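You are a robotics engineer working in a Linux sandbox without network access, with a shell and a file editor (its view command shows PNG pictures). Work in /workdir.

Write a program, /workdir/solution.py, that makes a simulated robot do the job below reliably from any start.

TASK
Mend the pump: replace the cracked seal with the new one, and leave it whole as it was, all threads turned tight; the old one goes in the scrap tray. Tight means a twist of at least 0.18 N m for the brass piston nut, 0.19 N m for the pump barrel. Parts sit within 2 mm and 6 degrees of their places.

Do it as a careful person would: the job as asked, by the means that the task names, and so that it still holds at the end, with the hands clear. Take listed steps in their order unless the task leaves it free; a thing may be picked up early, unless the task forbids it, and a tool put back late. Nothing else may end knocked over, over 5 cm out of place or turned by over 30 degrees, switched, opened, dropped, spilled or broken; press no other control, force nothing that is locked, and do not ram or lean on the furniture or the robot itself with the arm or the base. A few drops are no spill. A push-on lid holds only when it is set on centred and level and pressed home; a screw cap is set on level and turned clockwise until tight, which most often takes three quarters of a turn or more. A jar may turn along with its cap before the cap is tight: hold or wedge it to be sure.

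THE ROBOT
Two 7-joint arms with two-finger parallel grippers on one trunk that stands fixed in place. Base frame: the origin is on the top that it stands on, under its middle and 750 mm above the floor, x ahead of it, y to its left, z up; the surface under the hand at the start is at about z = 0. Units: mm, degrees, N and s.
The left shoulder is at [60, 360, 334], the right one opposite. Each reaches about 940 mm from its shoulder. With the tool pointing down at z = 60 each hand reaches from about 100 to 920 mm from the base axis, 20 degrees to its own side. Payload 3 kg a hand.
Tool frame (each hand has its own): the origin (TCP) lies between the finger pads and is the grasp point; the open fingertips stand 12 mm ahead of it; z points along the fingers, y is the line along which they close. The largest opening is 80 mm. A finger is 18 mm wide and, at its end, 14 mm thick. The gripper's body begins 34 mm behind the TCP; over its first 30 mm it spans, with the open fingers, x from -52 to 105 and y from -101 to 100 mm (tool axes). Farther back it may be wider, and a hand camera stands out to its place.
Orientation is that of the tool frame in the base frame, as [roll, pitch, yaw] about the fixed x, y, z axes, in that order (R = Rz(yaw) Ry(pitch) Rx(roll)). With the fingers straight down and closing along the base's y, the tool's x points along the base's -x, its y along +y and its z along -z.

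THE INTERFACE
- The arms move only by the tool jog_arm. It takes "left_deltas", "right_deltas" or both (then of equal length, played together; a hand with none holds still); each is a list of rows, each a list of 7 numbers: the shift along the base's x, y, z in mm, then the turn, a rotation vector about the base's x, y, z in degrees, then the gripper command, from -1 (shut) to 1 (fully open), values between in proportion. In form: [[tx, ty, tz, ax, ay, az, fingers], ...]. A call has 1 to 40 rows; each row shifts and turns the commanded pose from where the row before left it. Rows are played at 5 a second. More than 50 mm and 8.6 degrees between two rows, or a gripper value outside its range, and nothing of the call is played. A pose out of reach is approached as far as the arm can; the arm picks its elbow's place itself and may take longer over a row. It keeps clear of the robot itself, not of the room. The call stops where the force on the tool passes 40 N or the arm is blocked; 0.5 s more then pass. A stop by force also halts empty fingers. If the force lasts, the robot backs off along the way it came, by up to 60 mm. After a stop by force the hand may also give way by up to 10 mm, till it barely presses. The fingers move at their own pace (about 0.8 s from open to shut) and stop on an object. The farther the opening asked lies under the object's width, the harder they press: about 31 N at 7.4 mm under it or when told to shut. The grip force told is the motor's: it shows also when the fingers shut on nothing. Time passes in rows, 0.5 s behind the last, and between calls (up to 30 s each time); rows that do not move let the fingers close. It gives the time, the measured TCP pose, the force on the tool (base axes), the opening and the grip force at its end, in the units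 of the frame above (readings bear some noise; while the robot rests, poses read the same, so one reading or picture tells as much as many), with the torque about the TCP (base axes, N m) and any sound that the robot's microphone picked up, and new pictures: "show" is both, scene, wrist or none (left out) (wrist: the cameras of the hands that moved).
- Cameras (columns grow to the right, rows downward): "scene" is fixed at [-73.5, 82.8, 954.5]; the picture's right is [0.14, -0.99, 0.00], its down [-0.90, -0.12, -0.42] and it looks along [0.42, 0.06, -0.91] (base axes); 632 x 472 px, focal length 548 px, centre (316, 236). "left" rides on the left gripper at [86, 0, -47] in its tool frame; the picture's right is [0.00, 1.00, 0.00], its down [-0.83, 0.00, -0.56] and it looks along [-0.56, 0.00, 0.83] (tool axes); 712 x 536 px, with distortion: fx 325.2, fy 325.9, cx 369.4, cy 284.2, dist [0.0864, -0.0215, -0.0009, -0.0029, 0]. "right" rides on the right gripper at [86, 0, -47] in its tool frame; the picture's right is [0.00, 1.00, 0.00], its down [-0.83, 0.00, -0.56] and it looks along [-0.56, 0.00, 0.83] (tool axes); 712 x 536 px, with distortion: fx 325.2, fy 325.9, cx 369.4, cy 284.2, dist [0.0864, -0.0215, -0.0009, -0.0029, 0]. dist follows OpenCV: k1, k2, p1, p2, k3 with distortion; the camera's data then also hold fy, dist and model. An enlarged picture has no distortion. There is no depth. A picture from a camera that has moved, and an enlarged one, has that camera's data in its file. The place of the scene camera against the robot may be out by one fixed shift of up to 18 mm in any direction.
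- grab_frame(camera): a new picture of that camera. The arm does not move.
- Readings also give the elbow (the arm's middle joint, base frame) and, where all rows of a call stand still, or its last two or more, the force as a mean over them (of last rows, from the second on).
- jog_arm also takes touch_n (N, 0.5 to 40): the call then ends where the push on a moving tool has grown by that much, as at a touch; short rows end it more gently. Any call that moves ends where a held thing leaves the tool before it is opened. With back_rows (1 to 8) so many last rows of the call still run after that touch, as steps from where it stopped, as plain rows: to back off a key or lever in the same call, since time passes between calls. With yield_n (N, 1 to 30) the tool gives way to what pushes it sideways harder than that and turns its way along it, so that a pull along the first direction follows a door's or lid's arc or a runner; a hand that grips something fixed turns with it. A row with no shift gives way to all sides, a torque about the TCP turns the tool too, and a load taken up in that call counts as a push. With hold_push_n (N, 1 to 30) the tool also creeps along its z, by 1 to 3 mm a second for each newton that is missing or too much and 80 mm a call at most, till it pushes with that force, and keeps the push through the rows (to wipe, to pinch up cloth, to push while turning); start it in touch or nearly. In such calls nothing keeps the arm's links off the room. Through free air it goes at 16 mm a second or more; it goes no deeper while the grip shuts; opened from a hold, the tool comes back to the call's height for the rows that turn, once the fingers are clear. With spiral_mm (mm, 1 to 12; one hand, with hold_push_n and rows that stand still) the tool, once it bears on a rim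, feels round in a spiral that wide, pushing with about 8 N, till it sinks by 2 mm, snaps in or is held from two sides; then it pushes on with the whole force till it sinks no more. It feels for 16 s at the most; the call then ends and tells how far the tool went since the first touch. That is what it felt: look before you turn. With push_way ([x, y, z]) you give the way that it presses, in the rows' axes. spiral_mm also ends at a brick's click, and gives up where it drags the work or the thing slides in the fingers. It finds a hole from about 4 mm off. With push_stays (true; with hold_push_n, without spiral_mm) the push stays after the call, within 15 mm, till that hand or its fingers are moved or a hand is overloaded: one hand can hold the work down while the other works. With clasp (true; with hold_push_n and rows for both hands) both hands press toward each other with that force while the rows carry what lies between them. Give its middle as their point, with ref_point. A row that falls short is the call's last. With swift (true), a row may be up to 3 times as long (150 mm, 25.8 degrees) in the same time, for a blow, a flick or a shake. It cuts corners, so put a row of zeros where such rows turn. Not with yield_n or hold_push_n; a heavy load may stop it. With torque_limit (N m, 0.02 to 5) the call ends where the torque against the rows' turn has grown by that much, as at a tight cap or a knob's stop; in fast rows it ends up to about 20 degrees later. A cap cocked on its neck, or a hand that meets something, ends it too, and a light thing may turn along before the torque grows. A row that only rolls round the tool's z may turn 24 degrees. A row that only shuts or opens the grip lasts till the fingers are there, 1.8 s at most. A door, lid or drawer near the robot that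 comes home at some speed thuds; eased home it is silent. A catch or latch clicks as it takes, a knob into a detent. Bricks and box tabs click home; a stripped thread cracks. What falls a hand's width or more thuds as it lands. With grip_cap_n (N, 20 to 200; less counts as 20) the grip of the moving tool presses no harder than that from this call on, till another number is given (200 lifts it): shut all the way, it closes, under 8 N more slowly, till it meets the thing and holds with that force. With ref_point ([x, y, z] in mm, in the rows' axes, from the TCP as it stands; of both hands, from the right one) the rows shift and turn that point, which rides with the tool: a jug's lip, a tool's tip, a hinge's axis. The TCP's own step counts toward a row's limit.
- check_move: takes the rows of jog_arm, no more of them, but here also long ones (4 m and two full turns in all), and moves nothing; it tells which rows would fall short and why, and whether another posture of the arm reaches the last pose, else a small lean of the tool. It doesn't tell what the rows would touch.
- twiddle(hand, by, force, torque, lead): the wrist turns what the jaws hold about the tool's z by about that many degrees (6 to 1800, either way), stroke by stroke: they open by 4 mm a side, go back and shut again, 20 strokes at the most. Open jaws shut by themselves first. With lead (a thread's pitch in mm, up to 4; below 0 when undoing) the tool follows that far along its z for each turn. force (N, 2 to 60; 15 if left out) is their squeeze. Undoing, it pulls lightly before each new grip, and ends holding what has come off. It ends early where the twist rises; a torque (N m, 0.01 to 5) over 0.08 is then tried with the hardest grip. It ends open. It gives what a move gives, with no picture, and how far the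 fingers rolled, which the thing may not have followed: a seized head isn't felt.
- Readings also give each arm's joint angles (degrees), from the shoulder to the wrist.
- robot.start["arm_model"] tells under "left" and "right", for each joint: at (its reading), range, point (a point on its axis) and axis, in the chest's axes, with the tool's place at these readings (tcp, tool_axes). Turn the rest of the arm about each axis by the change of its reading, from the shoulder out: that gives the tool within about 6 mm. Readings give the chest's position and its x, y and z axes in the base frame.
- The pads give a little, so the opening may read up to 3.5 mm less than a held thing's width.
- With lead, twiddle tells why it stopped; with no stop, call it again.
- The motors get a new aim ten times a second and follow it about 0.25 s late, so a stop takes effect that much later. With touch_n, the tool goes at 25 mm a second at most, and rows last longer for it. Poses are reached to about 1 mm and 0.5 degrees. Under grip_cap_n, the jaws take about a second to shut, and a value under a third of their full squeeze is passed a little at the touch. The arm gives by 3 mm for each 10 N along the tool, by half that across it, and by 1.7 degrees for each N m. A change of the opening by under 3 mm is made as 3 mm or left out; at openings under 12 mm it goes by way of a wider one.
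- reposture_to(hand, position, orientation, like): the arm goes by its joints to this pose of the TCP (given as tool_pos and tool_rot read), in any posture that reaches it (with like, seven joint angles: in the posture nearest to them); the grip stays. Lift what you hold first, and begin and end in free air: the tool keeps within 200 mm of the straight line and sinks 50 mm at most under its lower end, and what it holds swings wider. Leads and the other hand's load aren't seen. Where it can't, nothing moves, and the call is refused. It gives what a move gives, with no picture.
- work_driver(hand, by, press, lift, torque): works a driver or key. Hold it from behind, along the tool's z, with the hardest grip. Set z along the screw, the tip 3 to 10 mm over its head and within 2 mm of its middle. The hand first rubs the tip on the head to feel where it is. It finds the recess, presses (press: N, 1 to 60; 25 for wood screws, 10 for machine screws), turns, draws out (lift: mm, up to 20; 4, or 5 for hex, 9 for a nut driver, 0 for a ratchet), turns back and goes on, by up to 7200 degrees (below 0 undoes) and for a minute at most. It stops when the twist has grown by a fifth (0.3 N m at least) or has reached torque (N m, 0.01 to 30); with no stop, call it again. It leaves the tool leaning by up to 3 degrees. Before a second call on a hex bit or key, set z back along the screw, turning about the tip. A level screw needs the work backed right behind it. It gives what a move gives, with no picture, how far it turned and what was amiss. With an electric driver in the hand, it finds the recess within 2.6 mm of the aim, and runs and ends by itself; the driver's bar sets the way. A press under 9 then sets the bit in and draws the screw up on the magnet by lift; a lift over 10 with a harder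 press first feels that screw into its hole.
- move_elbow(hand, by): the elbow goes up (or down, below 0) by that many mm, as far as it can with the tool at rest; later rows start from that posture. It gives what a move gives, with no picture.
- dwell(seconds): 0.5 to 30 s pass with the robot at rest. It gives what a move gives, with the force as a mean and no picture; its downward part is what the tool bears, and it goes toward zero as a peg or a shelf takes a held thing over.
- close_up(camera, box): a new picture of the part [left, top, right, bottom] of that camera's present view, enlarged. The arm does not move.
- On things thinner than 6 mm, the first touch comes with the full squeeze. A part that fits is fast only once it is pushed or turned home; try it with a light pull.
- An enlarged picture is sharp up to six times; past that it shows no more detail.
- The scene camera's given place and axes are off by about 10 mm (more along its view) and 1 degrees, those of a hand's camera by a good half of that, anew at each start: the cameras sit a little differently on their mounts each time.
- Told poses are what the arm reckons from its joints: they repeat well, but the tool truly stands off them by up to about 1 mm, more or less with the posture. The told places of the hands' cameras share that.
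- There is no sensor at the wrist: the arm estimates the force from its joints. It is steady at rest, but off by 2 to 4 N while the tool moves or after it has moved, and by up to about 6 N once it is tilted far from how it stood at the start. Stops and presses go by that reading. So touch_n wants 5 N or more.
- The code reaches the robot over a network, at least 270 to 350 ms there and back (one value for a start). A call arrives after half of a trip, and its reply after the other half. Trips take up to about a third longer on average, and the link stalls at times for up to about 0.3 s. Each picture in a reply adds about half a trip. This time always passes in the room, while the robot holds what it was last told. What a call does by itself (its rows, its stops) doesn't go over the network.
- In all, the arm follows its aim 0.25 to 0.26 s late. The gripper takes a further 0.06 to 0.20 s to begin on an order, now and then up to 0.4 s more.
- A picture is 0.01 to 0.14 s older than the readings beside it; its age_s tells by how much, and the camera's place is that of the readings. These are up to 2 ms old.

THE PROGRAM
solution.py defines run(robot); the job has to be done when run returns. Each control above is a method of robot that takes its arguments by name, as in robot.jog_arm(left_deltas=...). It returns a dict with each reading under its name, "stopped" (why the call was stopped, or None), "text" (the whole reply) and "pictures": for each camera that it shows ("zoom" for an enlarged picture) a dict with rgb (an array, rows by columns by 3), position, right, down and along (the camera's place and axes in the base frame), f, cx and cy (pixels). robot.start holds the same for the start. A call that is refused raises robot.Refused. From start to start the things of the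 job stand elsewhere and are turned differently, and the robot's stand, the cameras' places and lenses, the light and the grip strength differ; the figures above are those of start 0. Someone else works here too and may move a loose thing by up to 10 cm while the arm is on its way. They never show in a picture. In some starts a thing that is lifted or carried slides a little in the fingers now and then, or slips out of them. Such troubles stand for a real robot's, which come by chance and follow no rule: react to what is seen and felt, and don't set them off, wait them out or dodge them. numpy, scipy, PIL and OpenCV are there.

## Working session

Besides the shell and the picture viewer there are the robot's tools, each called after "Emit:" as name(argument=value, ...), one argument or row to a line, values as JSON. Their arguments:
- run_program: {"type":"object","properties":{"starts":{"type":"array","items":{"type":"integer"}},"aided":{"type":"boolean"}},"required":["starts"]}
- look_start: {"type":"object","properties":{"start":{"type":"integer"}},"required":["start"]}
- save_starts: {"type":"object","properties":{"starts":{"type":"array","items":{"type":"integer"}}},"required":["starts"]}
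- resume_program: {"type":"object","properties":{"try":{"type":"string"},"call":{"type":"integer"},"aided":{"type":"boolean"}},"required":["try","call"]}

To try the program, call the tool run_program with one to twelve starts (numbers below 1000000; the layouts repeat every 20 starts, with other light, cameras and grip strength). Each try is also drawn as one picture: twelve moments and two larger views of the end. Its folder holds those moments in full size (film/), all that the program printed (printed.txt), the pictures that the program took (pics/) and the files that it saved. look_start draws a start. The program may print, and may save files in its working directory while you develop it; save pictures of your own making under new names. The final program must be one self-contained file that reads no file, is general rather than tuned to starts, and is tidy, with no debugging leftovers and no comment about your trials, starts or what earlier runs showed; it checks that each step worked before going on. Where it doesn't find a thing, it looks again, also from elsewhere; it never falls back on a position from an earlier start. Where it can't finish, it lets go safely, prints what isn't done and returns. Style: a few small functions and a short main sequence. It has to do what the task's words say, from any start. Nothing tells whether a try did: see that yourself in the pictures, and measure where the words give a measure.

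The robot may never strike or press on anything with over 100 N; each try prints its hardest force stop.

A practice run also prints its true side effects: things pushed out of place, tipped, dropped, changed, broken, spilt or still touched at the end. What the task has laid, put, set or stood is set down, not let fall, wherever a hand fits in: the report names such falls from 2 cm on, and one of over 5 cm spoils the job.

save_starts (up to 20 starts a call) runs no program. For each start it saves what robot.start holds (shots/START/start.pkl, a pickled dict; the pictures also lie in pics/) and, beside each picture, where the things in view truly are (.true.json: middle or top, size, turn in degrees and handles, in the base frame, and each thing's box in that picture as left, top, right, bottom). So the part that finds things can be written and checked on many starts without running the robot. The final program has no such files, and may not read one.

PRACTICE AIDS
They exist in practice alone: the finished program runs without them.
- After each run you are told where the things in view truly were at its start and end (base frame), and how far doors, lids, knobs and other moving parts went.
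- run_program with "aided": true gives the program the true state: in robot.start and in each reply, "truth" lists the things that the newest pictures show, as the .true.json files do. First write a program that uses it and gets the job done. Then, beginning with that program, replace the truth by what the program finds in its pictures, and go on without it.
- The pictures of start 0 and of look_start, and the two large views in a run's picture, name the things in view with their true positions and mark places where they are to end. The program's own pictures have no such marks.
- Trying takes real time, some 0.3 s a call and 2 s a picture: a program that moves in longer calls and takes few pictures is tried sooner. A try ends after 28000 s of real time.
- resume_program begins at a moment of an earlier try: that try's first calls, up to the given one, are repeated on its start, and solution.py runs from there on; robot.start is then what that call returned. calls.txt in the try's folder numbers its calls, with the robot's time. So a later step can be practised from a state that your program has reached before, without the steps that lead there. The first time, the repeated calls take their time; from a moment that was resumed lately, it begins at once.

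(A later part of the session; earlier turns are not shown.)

```bash
cd /workdir && ls && ls runs | tail -30 && wc -l dev/core.py dev/debug.py && sed -n 1,330p dev/core.py
```

```text
__pycache__
dev
lib.py
mont.py
pics
runs
shots
solution.py
start0
tmp
010_start7
010_start8
011_start1
011_start15
011_start18
012_start1
012_start18
013_start15
013_start18
013_start3
014_start1
014_start14
014_start2
014_start3
015_start21
015_start22
015_start23
015_start34
016_start22
016_start24
016_start25
016_start26
016_start27
016_start28
016_start29
016_start30
016_start31
016_start32
016_start34
016_start36
 1008 dev/core.py
  101 dev/debug.py
 1109 total
"""Mend the foot pump: swap its cracked seal for the new one and screw it together again.

Lengths are in mm and angles in degrees, in the robot's base frame. A part's place is that
of its foot, the middle of the end that it stands on.
"""
from dataclasses import dataclass
from itertools import groupby, product
from typing import NamedTuple

import cv2
import numpy as np
from scipy import ndimage
from scipy.optimize import least_squares, minimize
from scipy.spatial.transform import Rotation


# ---------------------------------------------------------------- the parts

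@dataclass(frozen=True)
class Part:
    """A turned part, told by (radius, height) pairs."""
    name: str
    colour: str
    profile: tuple       # its half section
    rings: tuple         # its circular edges
    walls: tuple         # its upright outer faces: (radius, from, to)
    width: float         # across the place where it is gripped
    grip: float          # the TCP's height over its foot
    seat: float          # its foot's height in the whole pump
    pitch: float = 0.0
    thread: float = 0.0  # how far over its seat it rests when unscrewed
    tight: float = 0.0   # the least twist that counts as tight, N m
    squeeze: float = 0   # a grip that slips well before its thread is harmed, N

    @property
    def radius(self):
        return max(r for r, _ in self.profile)

    @property
    def height(self):
        return max(z for _, z in self.profile)


CUP = ((3.3, 0), (21.3, 0), (22, 1.1), (22.3, 11.7), (21, 14), (19.6, 14), (18.4, 3), (3.3, 3))
CUP_RINGS = ((22, 1.1), (22.3, 11.7), (21, 14), (19.6, 14), (3.3, 3))
OLD = Part('cracked seal', 'grey', CUP, CUP_RINGS, (), width=44, grip=14.5, seat=87)
NEW = Part('new seal', 'orange', CUP, CUP_RINGS, (), width=44, grip=14.5, seat=87)
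NUT = Part('nut', 'yellow',
           ((0, 0), (17, 0), (17, 2.7), (6, 2.7), (6, 15), (12.1, 15), (12.1, 26), (0, 26)),
           ((17.1, 0.5), (17.1, 2.8), (12.1, 15), (12.1, 26), (3.1, 26), (3.1, 0)), ((12.1, 15, 26),),
           width=24, grip=25, seat=90, pitch=1, thread=6, tight=0.18, squeeze=33)
BARREL = Part('barrel', 'blue',
              ((0, 0), (25.5, 0), (25.5, 93.5), (23, 96), (3, 96), (3, 108), (0, 108)),
              ((25.5, 0), (25.5, 93.5), (23, 96)), ((25.5, 0, 93.5),),
              width=51, grip=87, seat=30, pitch=2, thread=5.5, tight=0.19, squeeze=20)
STUD_TOP = 103
TRAY_FLOOR = 4
TRAY_SIZE = (100, 120)
LOW_THINGS = 27          # the pump's frame and the tray are no higher than this
LEAFLET_TOP, LEAFLET_SLOPE = 270, 2.1
ROUND_TRUNK = 230        # from this far ahead on, the hand turns clear of the trunk
GAP = 14                 # the open fingers are this much wider than the part
SURE = 0.62              # a part counts as seen if this share of its outline shows
TRIES = 6

# Bounds on log(red / green) and log(green / blue), less those of the bench's wood.
COLOURS = {'wood': ((-0.09, -0.14), (0.10, 0.16)),
           'blue': ((-3.0, -3.0), (-0.38, -0.5)),
           'orange': ((0.10, -0.02), (0.45, 1.0)),
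           'yellow': ((-0.2, 0.18), (0.2, 3.0)),
           'grey': ((-0.45, -0.65), (-0.11, -0.17))}

CELL, LEVEL = 3.0, 5.0
GRID = np.dstack(np.meshgrid(np.arange(-90, 630, CELL), np.arange(-390, 390, CELL), 0.0, indexing='ij'))
UP = np.array([0.0, 0.0, 1.0])
UPRIGHT = Rotation.identity()
DOWNWARD = Rotation.from_euler('y', 180, degrees=True)


class Mishap(Exception):
    """A step went wrong and may be tried again."""


class Stuck(Exception):
    """The job can't go on."""


def unit(vectors):
    return vectors / np.linalg.norm(vectors, axis=-1, keepdims=True)


def apart(a, b):
    """The level distance between places."""
    return np.linalg.norm(np.asarray(a)[..., :2] - np.asarray(b)[..., :2], axis=-1)


def at_height(place, z):
    return np.array([place[0], place[1], z], float)


def about(axis, angle):
    return Rotation.from_euler(axis, angle, degrees=True)


class Pose(NamedTuple):
    """The tool pointing down, then leaning away from its camera by tilt and turned by yaw."""
    place: np.ndarray
    yaw: float
    tilt: float = 0.0

    @property
    def turn(self):
        return about('z', self.yaw) * about('y', self.tilt) * DOWNWARD

    def at(self, z):
        return self._replace(place=at_height(self.place, z))

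    def raised(self, by):
        return self._replace(place=self.place + by * UP)

    def ahead(self, x):
        return self._replace(place=np.maximum(self.place, (x, -np.inf, -np.inf)))


class Sighting(NamedTuple):
    """Where a part is, and the share of its outline that bore that out."""
    foot: np.ndarray
    lean: Rotation = UPRIGHT
    quality: float = 0.0


def waypoints(poses, shift, turn):
    """Poses along straight lines through these, at most shift and turn apart."""
    path = []
    for a, b in zip(poses, poses[1:]):
        count = max(np.linalg.norm(b.place - a.place) / shift, np.hypot(b.yaw - a.yaw, b.tilt - a.tilt) / turn)
        for share in np.linspace(0, 1, int(count) + 2)[1:]:
            path.append(Pose(*(p + share * (q - p) for p, q in zip(a, b))))
    return path


# ---------------------------------------------------------------- pictures

def sample(image, pixels):
    """The image's values at these pixels; zero outside it."""
    flat = pixels.reshape(-1, pixels.shape[-2], 2).astype(np.float32)
    values = cv2.remap(image, flat, None, cv2.INTER_LINEAR)
    return values.reshape(pixels.shape[:-1] + image.shape[2:])


class View:
    """A picture, with its camera's place put right by fix: a shift and a turn in its own axes."""

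    def __init__(self, picture, fix):
        self.picture = picture
        told = np.array([picture['right'], picture['down'], picture['along']], float)
        self.origin = picture['position'] + fix[:3] @ told
        self.axes = Rotation.from_rotvec(fix[3:], degrees=True).as_matrix() @ told
        self.size = np.array(picture['rgb'].shape[1::-1])

    def local(self, points):
        return (points - self.origin) @ self.axes.T

    def pixels(self, points):
        lens, local = self.picture, self.local(points)
        x, y = np.moveaxis(local[..., :2] / np.maximum(local[..., 2:], 1), -1, 0)
        if 'dist' in lens:
            k1, k2, p1, p2, k3 = lens['dist']
            r2 = np.minimum(x * x + y * y, 3)
            bend = 1 + r2 * (k1 + r2 * (k2 + r2 * k3)) + 2 * p1 * y + 2 * p2 * x
            x, y = x * bend + p2 * r2, y * bend + p1 * r2
        return np.stack([lens['cx'] + lens['f'] * x, lens['cy'] + lens.get('fy', lens['f']) * y], -1)

    def shows(self, points):
        pixels = self.pixels(points)
        return ((pixels > 2) & (pixels < self.size - 3)).all(-1)

    def shades(self, blur):
        """Log brightness, log(red / green) and log(green / blue)."""
        r, g, b = np.moveaxis(np.log(self.picture['rgb'].astype(np.float32) + 4), -1, 0)
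        return cv2.GaussianBlur(np.dstack([(r + g + b) / 3, r - g, g - b]), (0, 0), blur)

    def slopes(self, blur):
        """The structure tensor (xx, xy, yy) of the shades."""
        shades = self.shades(blur)
        gx, gy = (cv2.Sobel(shades, -1, *way) * (blur / 8) for way in ((1, 0), (0, 1)))
        return np.dstack([(gx * gx).sum(-1), (gx * gy).sum(-1), (gy * gy).sum(-1)])

    def tints(self, height):
        """The colour ratios over the bench's grid, seen as if it lay at this height."""
        return sample(self.shades(1.0), self.pixels(GRID + height * UP))[..., 1:]

    def mask(self, colour, wood, height):
        """The grid's cells that show this colour."""
        low, high = COLOURS[colour]
        tints = self.tints(height) - wood
        return ((tints > low) & (tints < high)).all(-1) & self.shows(GRID + height * UP)


def wood_tint(view):
    tints = view.tints(0)[apart(GRID, (200, 0)) < 220]
    return np.median(tints[tints[:, 1] > 0.22], axis=0)


def blobs(mask, least, most):
    """The grid's places in each patch of the mask whose area lies within these bounds."""
    labels, count = ndimage.label(ndimage.binary_opening(ndimage.binary_closing(mask)))
    patches = (GRID[labels == label] for label in range(1, count + 1))
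    return [patch for patch in patches if least < len(patch) * CELL ** 2 < most]


def outline(part, eye):
    """Points and tangents of the part's edges that show from eye, all in the part's own frame."""
    points, tangents = [], []
    for r, z in part.rings:
        a = np.linspace(0, 2 * np.pi, int(24 + 2.5 * r), endpoint=False)
        points.append(np.c_[r * np.cos(a), r * np.sin(a), z + 0 * a])
        tangents.append(np.c_[-np.sin(a), np.cos(a), 0 * a])
    for (r, low, high), side in product(part.walls, (-1, 1)):
        if np.hypot(*eye[:2]) > r:
            a = np.arctan2(eye[1], eye[0]) + side * np.arccos(r / np.hypot(*eye[:2]))
            rise = np.outer(np.arange(low, high, 3.0), UP)
            points.append(rise + [r * np.cos(a), r * np.sin(a), 0])
            tangents.append(0 * rise + UP)
    points, tangents = np.vstack(points), np.vstack(tangents)
    section = cv2.fillPoly(np.zeros((1200, 320), np.uint8), [np.int32(np.array(part.profile) * 10)], 1)
    section = cv2.erode(section, np.ones((5, 5)))
    rays = points[:, None] + unit(eye - points)[:, None] * np.arange(0.5, 110, 0.7)[:, None]
    hidden = sample(section, 10 * np.dstack([np.hypot(rays[..., 0], rays[..., 1]), rays[..., 2]])).any(1)
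    return points[~hidden], tangents[~hidden]


def edge_contrast(slopes, pixels, tangents):
    """How fast the picture changes across and along the given edge directions."""
    xx, xy, yy = np.moveaxis(sample(slopes, pixels), -1, 0)
    u, v = tangents.T
    along = np.maximum(xx * u * u + 2 * xy * u * v + yy * v * v, 0)
    return np.sqrt(np.maximum(xx + yy - along, 0)), np.sqrt(along)


def fit(view, part, guess, reach, may_lean=False):
    """Lay the part's outline on the picture's edges, within about reach (x, y, z) of the guess."""
    foot, lean = guess.foot, guess.lean
    free = np.r_[np.array(reach) > 0, may_lean, may_lean]
    middle = part.height / 2 * UP
    scale = view.picture['f'] / view.local(foot + lean.apply(middle))[2]
    for blur, span in ((0.8, reach), (0.35, np.minimum(reach, 3)), (0.2, np.zeros(3))):
        slopes = view.slopes(max(blur * scale, 1.2))
        points, tangents = outline(part, lean.inv().apply(view.origin - foot))
        pixels = view.pixels(foot + lean.apply(points))
        tangents = unit(view.pixels(foot + lean.apply(points + 0.1 * tangents)) - pixels)

        def worth(places):
            across, along = edge_contrast(slopes, view.pixels(places), tangents)
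            return (np.sqrt(across + 0.002) - np.sqrt(along + 0.002)).mean(-1)

        def moved(values):
            step = np.zeros(5)
            step[free] = values
            turned = lean * Rotation.from_rotvec([*step[3:], 0], degrees=True)
            return foot + step[:3] + lean.apply(middle) - turned.apply(middle), turned

        def cost(values):
            place, turned = moved(values)
            return -worth(place + turned.apply(points))

        counts = 2 * np.ceil(np.array(span) / blur / (1.5, 1.5, 2.2)).astype(int) + 1
        feet = foot + np.array(list(product(*(np.linspace(-r, r, n) for r, n in zip(span, counts)))))
        batches = np.array_split(feet, len(feet) // 900 + 1)
        foot = feet[np.concatenate([worth(some[:, None] + lean.apply(points)) for some in batches]).argmax()]
        simplex = np.vstack([np.zeros(free.sum()), np.eye(free.sum()) * blur * 1.5])
        foot, lean = moved(minimize(cost, simplex[0], method='Nelder-Mead',
                                    options=dict(initial_simplex=simplex, xatol=0.03, fatol=1e-4)).x)
    places = foot + lean.apply(points)
    across, along = edge_contrast(slopes, view.pixels(places), tangents)
    shown = view.shows(places)
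    quality = (across > 2 * along + 0.008)[shown].sum() / max(shown.sum(), 0.6 * len(shown))
    return Sighting(foot, lean, quality)


def camera_fix(pictures, foot):
    """The camera's true seat on its mount and the barrel's foot, from pictures of it on the pump."""
    fix, top = np.zeros(6), 96 * UP
    for reach in ((22, 22, 10), (4, 4, 4)):
        views = [View(picture, fix) for picture in pictures]
        sightings = [fit(view, BARREL, Sighting(foot), reach) for view in views]
        if min(sighting.quality for sighting in sightings) < SURE:
            raise Mishap('the barrel was not seen well')
        seen = [view.local(sighting.foot + top) for view, sighting in zip(views, sightings)]

        def misfit(values):
            errors = [values[:3] / 5, values[3:6] / 0.4]
            for picture, local in zip(pictures, seen):
                error = View(picture, values[:6]).local(at_height(values[6:], BARREL.seat) + top) - local
                depth = error @ unit(local)
                errors += [(error - depth * unit(local)) / 0.3, [depth / 0.6]]
            return np.concatenate(errors)

        values = least_squares(misfit, np.r_[fix, foot[:2]]).x
        fix, foot = values[:6], at_height(values[6:], BARREL.seat)
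    return fix, foot


# ---------------------------------------------------------------- an arm

class Arm:
    """One arm, with its hand and its hand's camera."""

    def __init__(self, robot, side):
        self.robot, self.side, self.reply = robot, side, robot.start
        self.sign = 1 if side == 'left' else -1
        self.shoulder = np.add(robot.start['arm_model'][side]['point'][0], robot.start['chest position'])
        self.lookout = Pose(np.array([290.0, 200 * self.sign, 400]), -90 * self.sign)
        self.fingers = 1.0
        self.fix = np.zeros(6)   # how its camera sits off the told place
        self.wood = None         # the bench's tint in its pictures
        self.wide = None         # its last whole picture, with the tool's place and turn
        self.pump = None         # the pump's axis by its own reckoning

    def reading(self, name):
        return np.array(self.reply[f'{self.side}_{name}'])

    @property
    def turn(self):
        return Rotation.from_euler('xyz', self.reading('tool_rot'), degrees=True)

    @property
    def pose(self):
        """The measured pose; the last joint tells how far round its yaw is wound."""
        place, (x, y, z) = self.reading('tool_pos'), self.turn.as_matrix().T
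```

```bash
cd /workdir && sed -n 330,700p dev/core.py
```

```text
        place, (x, y, z) = self.reading('tool_pos'), self.turn.as_matrix().T
        yaw, tilt = np.degrees([np.arctan2(-y[0], y[1]), np.arctan2(x[2], -z[2])])
        wound = self.bearing(place) + self.sign * self.reading('joint angles')[6]
        return Pose(place, yaw + 360 * np.round((wound - yaw) / 360), tilt)

    def bearing(self, place):
        return np.degrees(np.arctan2(place[1] - self.shoulder[1], place[0] - self.shoulder[0]))

    def yaws(self, place):
        """The yaws that the wrist takes with ease over this place."""
        return self.bearing(place) - 55 * self.sign + np.linspace(-130, 130, 21)

    def near(self, place, z):
        """The nearest place at height z that isn't cramped against the shoulder."""
        outward = at_height(place - self.shoulder, 0)
        return at_height(place, z) + unit(outward) * max(340 - np.linalg.norm(outward), 0)

    def rows(self, poses, shift=45, turn=7.5):
        """Rows that lead from where the tool is through the poses."""
        path = waypoints([self.pose, *poses], shift, turn)
        places = [self.pose.place] + [pose.place for pose in path]
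        turns = [self.turn] + [pose.turn for pose in path]
        return [[*(q - p), *(b * a.inv()).as_rotvec(degrees=True), self.fingers]
                for p, q, a, b in zip(places, places[1:], turns, turns[1:])]

    def roll_rows(self, angle, step=23.5):
        count = int(abs(angle) / step) + 1
        return [[0, 0, 0, 0, 0, angle / count, self.fingers]] * count

    def rise_rows(self, by, count=1):
        return [[0, 0, by / count, 0, 0, 0, self.fingers]] * count

    def finger_rows(self, width):
        self.fingers = min(width / 40 - 1, 1)
        return self.rise_rows(0)

    def jog(self, rows, **options):
        """Play the rows; tell whether they ended at the touch or the feeling round that was asked."""
        rows = np.array(rows, float).tolist()
        for first in range(0, len(rows), 40):
            self.reply = self.robot.jog_arm(**{f'{self.side}_deltas': rows[first:first + 40]}, **options)
            stopped = self.reply['stopped']
            if stopped and ('as was asked' in stopped or 'spiral_mm' in options):
                return True
            if stopped or 'out of reach' in self.reply['text']:
                raise Mishap(stopped or f'the {self.side} arm fell short')
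        return False

    def move(self, *poses):
        self.jog(self.rows(poses))

    def creep(self, z, force):
        """Go slowly up or down to this height; tell whether something bars the way."""
        while True:
            way = z - self.pose.place[2]
            if not self.jog(self.rise_rows(way, int(abs(way) / 3.5) + 1), touch_n=force):
                return False
            if abs(z - self.pose.place[2]) > abs(way) - 1.5:
                return True

    def open(self, width):
        self.jog(self.finger_rows(width) + self.rise_rows(0, 2))

    def holds(self, part):
        return self.fingers < -0.9 and abs(self.reading('width') - part.width) < 4

    def reaches(self, poses):
        rows = np.array(self.rows(poses, 200, 45)).tolist()
        return 'every row is in reach' in self.robot.check_move(**{f'{self.side}_deltas': rows})['text']

    def park(self):
        """Up and out to its own side, where it is in nobody's way."""
        out = self.pose.ahead(ROUND_TRUNK)
        self.move(out, out.ahead(300).at(400)._replace(tilt=0),
                  self.lookout._replace(place=np.array([330.0, 520 * self.sign, 400])))

    def glance(self):
        """A whole picture of the hand's camera."""
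        view = View(self.robot.grab_frame(camera=self.side)['pictures'][self.side], self.fix)
        self.wide = view, self.pose.place, self.turn
        return view

    def close_up(self, part, guess, margin):
        """An enlarged picture of where the part is thought to be; None if that is out of view."""
        view, place, turn = self.wide
        corners = np.array(list(product((-1, 1), repeat=3))) * ([part.radius] * 2 + [part.height / 2])
        corners = guess.foot + guess.lean.apply(corners + margin * np.sign(corners) + part.height / 2 * UP)
        corners = place + (turn * self.turn.inv()).apply(corners - self.pose.place)
        if not view.shows(corners.mean(0)):
            return None
        pixels = view.pixels(corners)
        middle, half = (pixels.max(0) + pixels.min(0)) / 2, np.maximum(np.ptp(pixels, axis=0) / 2, (60, 45))
        box = np.clip([middle - half, middle + half], 0, view.size).astype(int).ravel().tolist()
        return View(self.robot.close_up(camera=self.side, box=box)['pictures']['zoom'], self.fix)

    def inspect(self, part, guess, reach, sure=SURE):
        """The part as seen within reach of the guess, or None."""
        view = self.close_up(part, guess, max(reach))
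        seen = view and fit(view, part, guess, reach)
        if seen and seen.quality > sure and (np.abs(seen.foot - guess.foot) < np.add(reach, 4)).all():
            return seen
        return None


# ---------------------------------------------------------------- the bench

def cells(points):
    return np.clip(np.round((points[..., :2] - GRID[0, 0, :2]) / CELL), 0, np.array(GRID.shape[:2]) - 1).astype(int)


def hand_points(opening):
    """Points on the fingers, the body and the camera, in the tool's frame."""
    points = [(x, side * (opening / 2 + y), z) for x, side in product((-9, 9), (-1, 1))
              for y, z in ((0, 12), (14, 12), (20, -10), (26, -30))]
    points += [(x, y, z) for half, z in ((19, -34), (33, -62))
               for x, y in product((-half, 0, half), np.linspace(-101, 101, 15))]
    points += product((-52, -36), np.linspace(-32, 32, 5), (-34, -64))
    points += product(np.linspace(35, 108, 6), (-13, 13), (-34, -64))
    return np.array(points, float)


class Bench:
    """What has been seen of the bench and of the things on it."""

    def __init__(self):
        self.bare = np.zeros(GRID.shape[:2], bool)
        self.pump = None     # a place on its axis
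        self.tray = None     # its rim's corners
        self.parts = {}      # part: Sighting

    def on_pump(self, part):
        foot = self.parts[part].foot
        return apart(foot, self.pump) < 8 and foot[2] > LOW_THINGS - 2

    def pump_top(self):
        return max([STUD_TOP] + [seen.foot[2] + part.height for part, seen in self.parts.items() if self.on_pump(part)])

    def in_tray(self, part):
        corners = self.tray[:, :2].astype(np.float32)
        return cv2.pointPolygonTest(corners, self.parts[part].foot[:2].tolist(), True) > 15

    def note(self, view, wood):
        """Take in where this view shows bare wood."""
        self.bare |= ndimage.binary_opening(ndimage.binary_closing(view.mask('wood', wood, 0)), iterations=2)

    def under_tray(self):
        cover = np.zeros(self.bare.shape, np.uint8)
        if self.tray is not None:
            cv2.fillPoly(cover, [cells(self.tray)[:, ::-1].astype(np.int32)], 1)
        return cover > 0

    def heights(self):
        """How high the things stand over each cell, but for the pump's parts.

        What is wide and stands behind the pump is the leaflet, which leans back.
        """
        tray = self.under_tray()
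        behind = ~self.bare & ~tray & (GRID[..., 0] > self.pump[0] + 50)
        leaflet = np.logical_or.accumulate(ndimage.binary_opening(behind, np.ones((25, 25))))
        low = (~self.bare | tray) & ~ndimage.binary_erosion(tray, iterations=2)
        return np.clip(LEAFLET_SLOPE * CELL * leaflet.cumsum(0), LOW_THINGS * low, LEAFLET_TOP)

    def room(self, aim=None):
        """For each level and cell, how far it is to the nearest thing but the one that stands at aim."""
        heights = self.heights()
        stands = [(self.pump, BARREL.radius, self.pump_top())]
        stands += [(seen.foot, part.radius, part.height) for part, seen in self.parts.items() if not self.on_pump(part)]
        for place, radius, top in stands:
            aimed = aim is not None and apart(place, aim) < 15
            heights[apart(GRID, place) < radius + 6 * aimed] = 0 if aimed else top
        return CELL * np.minimum([cv2.distanceTransform((heights <= level).astype(np.uint8), cv2.DIST_L2, 5)
                                  for level in np.arange(0, LEAFLET_TOP + LEVEL, LEVEL)], 100)

    def free_spots(self, part, arms, shoulders):
        """Bare places to set the part down on, the handiest first."""
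        room = self.room()
        others = [self.tray.mean(0)] + [seen.foot for other, seen in self.parts.items() if other is not part]
        wanted = [(room[0], part.radius + 35), (room[int(50 / LEVEL)], 110), (apart(GRID, (0, 0)), 210)]
        wanted += [(apart(GRID, other), 70 + 0.7 * part.height) for other in others]
        wanted += [(apart(GRID, shoulder), 240) for shoulder in shoulders] + [(GRID[..., 0], 150)]
        wanted += [(-np.abs(apart(GRID, arm.shoulder) - 500), -140) for arm in arms]
        cost = 0.5 * apart(GRID, self.pump) + 2 * sum(np.maximum(least - value, 0) for value, least in wanted)
        cost[(room[0] < part.radius + 18) | self.under_tray()] = np.inf
        while np.isfinite(cost).any():
            spot = GRID[np.unravel_index(cost.argmin(), cost.shape)]
            yield spot
            cost[apart(GRID, spot) < 40] = np.inf


def clearance(room, points, poses):
    """How near the hand's points come to anything in these poses."""
    points = np.vstack([pose.place + pose.turn.apply(points) for pose in poses])
    if points[:, 2].min() < -1:
        return 0.0
    rows, columns = cells(points).T
    return room[np.clip(points[:, 2] // LEVEL, 0, len(room) - 1).astype(int), rows, columns].min()


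# ---------------------------------------------------------------- handling things

class Hold(NamedTuple):
    """A part in the hand: its foot in the tool's frame, and the tool's tilt that sets it upright."""
    part: Part
    foot: np.ndarray
    tilt: float

    def pose(self, foot, yaw):
        pose = Pose(foot, yaw, self.tilt)
        return pose._replace(place=foot - pose.turn.apply(self.foot))


def usual_hold(part, tilt=0.0):
    grip = part.grip + 0.1 * abs(tilt)
    return Hold(part, Pose(UP, 0, tilt).turn.inv().apply(-grip * UP), tilt)


class Fitter:
    """Both arms at the bench; one works while the other is parked."""

    def __init__(self, robot):
        self.arms = [Arm(robot, 'left'), Arm(robot, 'right')]
        self.bench = Bench()
        self.arm = self.main = self.hold = None

    def use(self, arm):
        if arm is not self.arm:
            for idle in [self.arm] if self.arm else self.arms:
                idle.park()
            self.arm = arm
            arm.move(arm.lookout)
        return arm

    def turns(self):
        """The arms, the one at work first; while it holds something, that one alone."""
        return [self.arm] if self.hold else sorted(self.arms, key=lambda arm: arm is not self.arm)

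    def over(self, pose):
        """The pose, lifted till the hand and its load pass over everything."""
        load = 0 if self.hold is None else np.linalg.norm(self.hold.foot)
        standing = [part.height for part in self.bench.parts if not self.bench.on_pump(part)]
        return pose.at(max(max([self.bench.pump_top()] + standing) + max(load, 14) + 12, 150, pose.place[2]))

    def route(self, poses, opening, aim=None):
        """The roomiest way up, across and down to one of the poses that the working arm can go, or None."""
        arm, room, points = self.arm, self.bench.room(aim), hand_points(opening)
        up, options = self.over(arm.pose), []
        for pose in poses:
            over = self.over(pose)
            ways = [[up, over, pose]]
            if min(up.place[0], over.place[0]) < ROUND_TRUNK:
                ways.append([up, up.ahead(ROUND_TRUNK), over.ahead(ROUND_TRUNK), over, pose])
            for way in ways:
                gap = clearance(room, points, waypoints(way, 30, 30))
                if gap > 2:
                    options.append((0.02 * abs(pose.yaw - up.yaw) + len(way) - min(gap, 25), way))
        options.sort(key=lambda option: option[0])
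        return next((way for _, way in options if arm.reaches(way)), None)

    def way_to(self, hold, foot, yaws=None):
        """A route that ends with the part at foot between the fingers, or None."""
        return self.route([hold.pose(foot, yaw) for yaw in yaws or self.arm.yaws(foot)], hold.part.width + GAP, foot)

    def free_spot(self, hold, arms):
        spots = self.bench.free_spots(hold.part, arms, [arm.shoulder for arm in self.arms])
        for _, spot in zip(range(8), spots):
            if self.way_to(hold, spot):
                return spot
        raise Mishap(f'there is no room for the {hold.part.name}')

    # -- looking

    def glance(self):
        view = self.arm.glance()
        self.bench.note(view, self.arm.wood)
        return view

    def vantages(self, place):
        """Bring a camera over the place, from several sides, and then to one lookout after another."""
        for arm in self.turns():
            for spot, z in ((place, 170), (place, 280), (arm.lookout.place, 400), ((300, 0, 0), 330)):
                spot = self.use(arm).near(spot, z)
                poses = [Pose(spot, yaw) for yaw in arm.yaws(spot)[1::3]]
                while way := self.route(poses, 80):
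                    arm.move(*way)
                    yield
                    poses = [pose for pose in poses if abs(pose.yaw - way[-1].yaw) > 100]

    def guesses(self, part):
        """Where the part may be: where it was, on the pump, or wherever its colour shows."""
        if part in self.bench.parts:
            yield self.bench.parts[part], (7, 7, 6 * self.bench.on_pump(part))
        if part is not NEW or OLD not in self.bench.parts or not self.bench.on_pump(OLD):
            yield Sighting(at_height(self.bench.pump, part.seat + part.thread)), (3, 3, 7)
        area = 4 * part.radius ** 2
        patches = blobs(self.glance().mask(part.colour, self.arm.wood, part.height / 2), 0.2 * area, 5 * area)
        heights = self.bench.heights()
        for patch in sorted(patches, key=lambda patch: apart(patch.mean(0), self.bench.pump)):
            if heights[tuple(cells(patch.mean(0)))] < 80:
                yield Sighting(patch.mean(0)), (12, 12, 0)

    def look_for(self, part):
        """Look for the part from where the hand is; tell whether it was seen."""
        for guess, reach in self.guesses(part):
            seen = self.arm.inspect(part, guess, reach)
            if seen:
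                self.bench.parts[part] = seen
                return True
        return False

    def locate(self, part):
        last = self.bench.parts.get(part, Sighting(self.arm.pose.place))
        if not any(self.look_for(part) for _ in self.vantages(last.foot)):
            raise Stuck(f'the {part.name} is nowhere to be seen')

    def look_for_tray(self):
        for patch in blobs(self.glance().mask('yellow', self.arm.wood, 13), 7000, 20000):
            middle, sides, angle = cv2.minAreaRect(patch[:, :2].astype(np.float32))
            if np.abs(np.sort(sides) - TRAY_SIZE - 12).max() < 22:
                sides = TRAY_SIZE if sides[0] < sides[1] else TRAY_SIZE[::-1]
                self.bench.tray = np.c_[cv2.boxPoints((middle, sides, angle)), np.full(4, TRAY_FLOOR)]
                return True
        return False

    def locate_tray(self):
        last = self.arm.pose.place if self.bench.tray is None else self.bench.tray.mean(0)
        if not any(self.look_for_tray() for _ in self.vantages(last)):
            raise Stuck('the scrap tray is nowhere to be seen')

    def barrel_in_view(self):
        """The barrel's foot on the pump, roughly, as seen from high up."""
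        arm = self.arm
        for aside in ((0, 0, 0), (0, -200 * arm.sign, 0), (60, 100 * arm.sign, 40)):
            arm.move(arm.lookout._replace(place=arm.lookout.place + aside))
            view = arm.glance()
            arm.wood = wood_tint(view)
            patches = blobs(view.mask('blue', arm.wood, BARREL.seat + 48), 1200, 16000)
            for patch in sorted(patches, key=len, reverse=True):
                seen = arm.inspect(BARREL, Sighting(at_height(patch.mean(0), BARREL.seat)), (20, 20, 0))
                if seen:
                    return seen.foot, view
        raise Stuck('the pump is nowhere to be seen')

    def calibrate(self, arm):
        """Find the pump, and from it how the arm's camera sits."""
        self.use(arm)
        foot, overview = self.barrel_in_view()
        pictures = []
        for z, side in ((250, 1), (170, 1), (170, -1)):
            place = arm.near(foot, z)
            arm.move(Pose(place, arm.bearing(place) - arm.sign * (45 + 90 * side)))
            pictures.append(arm.close_up(BARREL, Sighting(foot), 20).picture)
        arm.fix, arm.pump = camera_fix(pictures, foot)
        self.bench.pump = arm.pump
        self.bench.parts[BARREL] = Sighting(arm.pump)
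        self.bench.note(View(overview.picture, arm.fix), arm.wood)
        arm.move(arm.pose.at(250), arm.lookout)
        self.glance()

    # -- picking up and setting down

    def foot_of(self, part):
        """The part's foot; each arm has its own reckoning of the pump's axis."""
        foot = self.bench.parts[part].foot
        return at_height(self.arm.pump, foot[2]) if self.bench.on_pump(part) else foot

    def approach(self, hold, foot, yaws=None):
        """Bring the open fingers to just above the part at foot."""
        way = self.way_to(hold, foot, yaws)
        if way is None:
            raise Mishap(f'the {hold.part.name} is out of reach')
        self.arm.open(hold.part.width + GAP)
```

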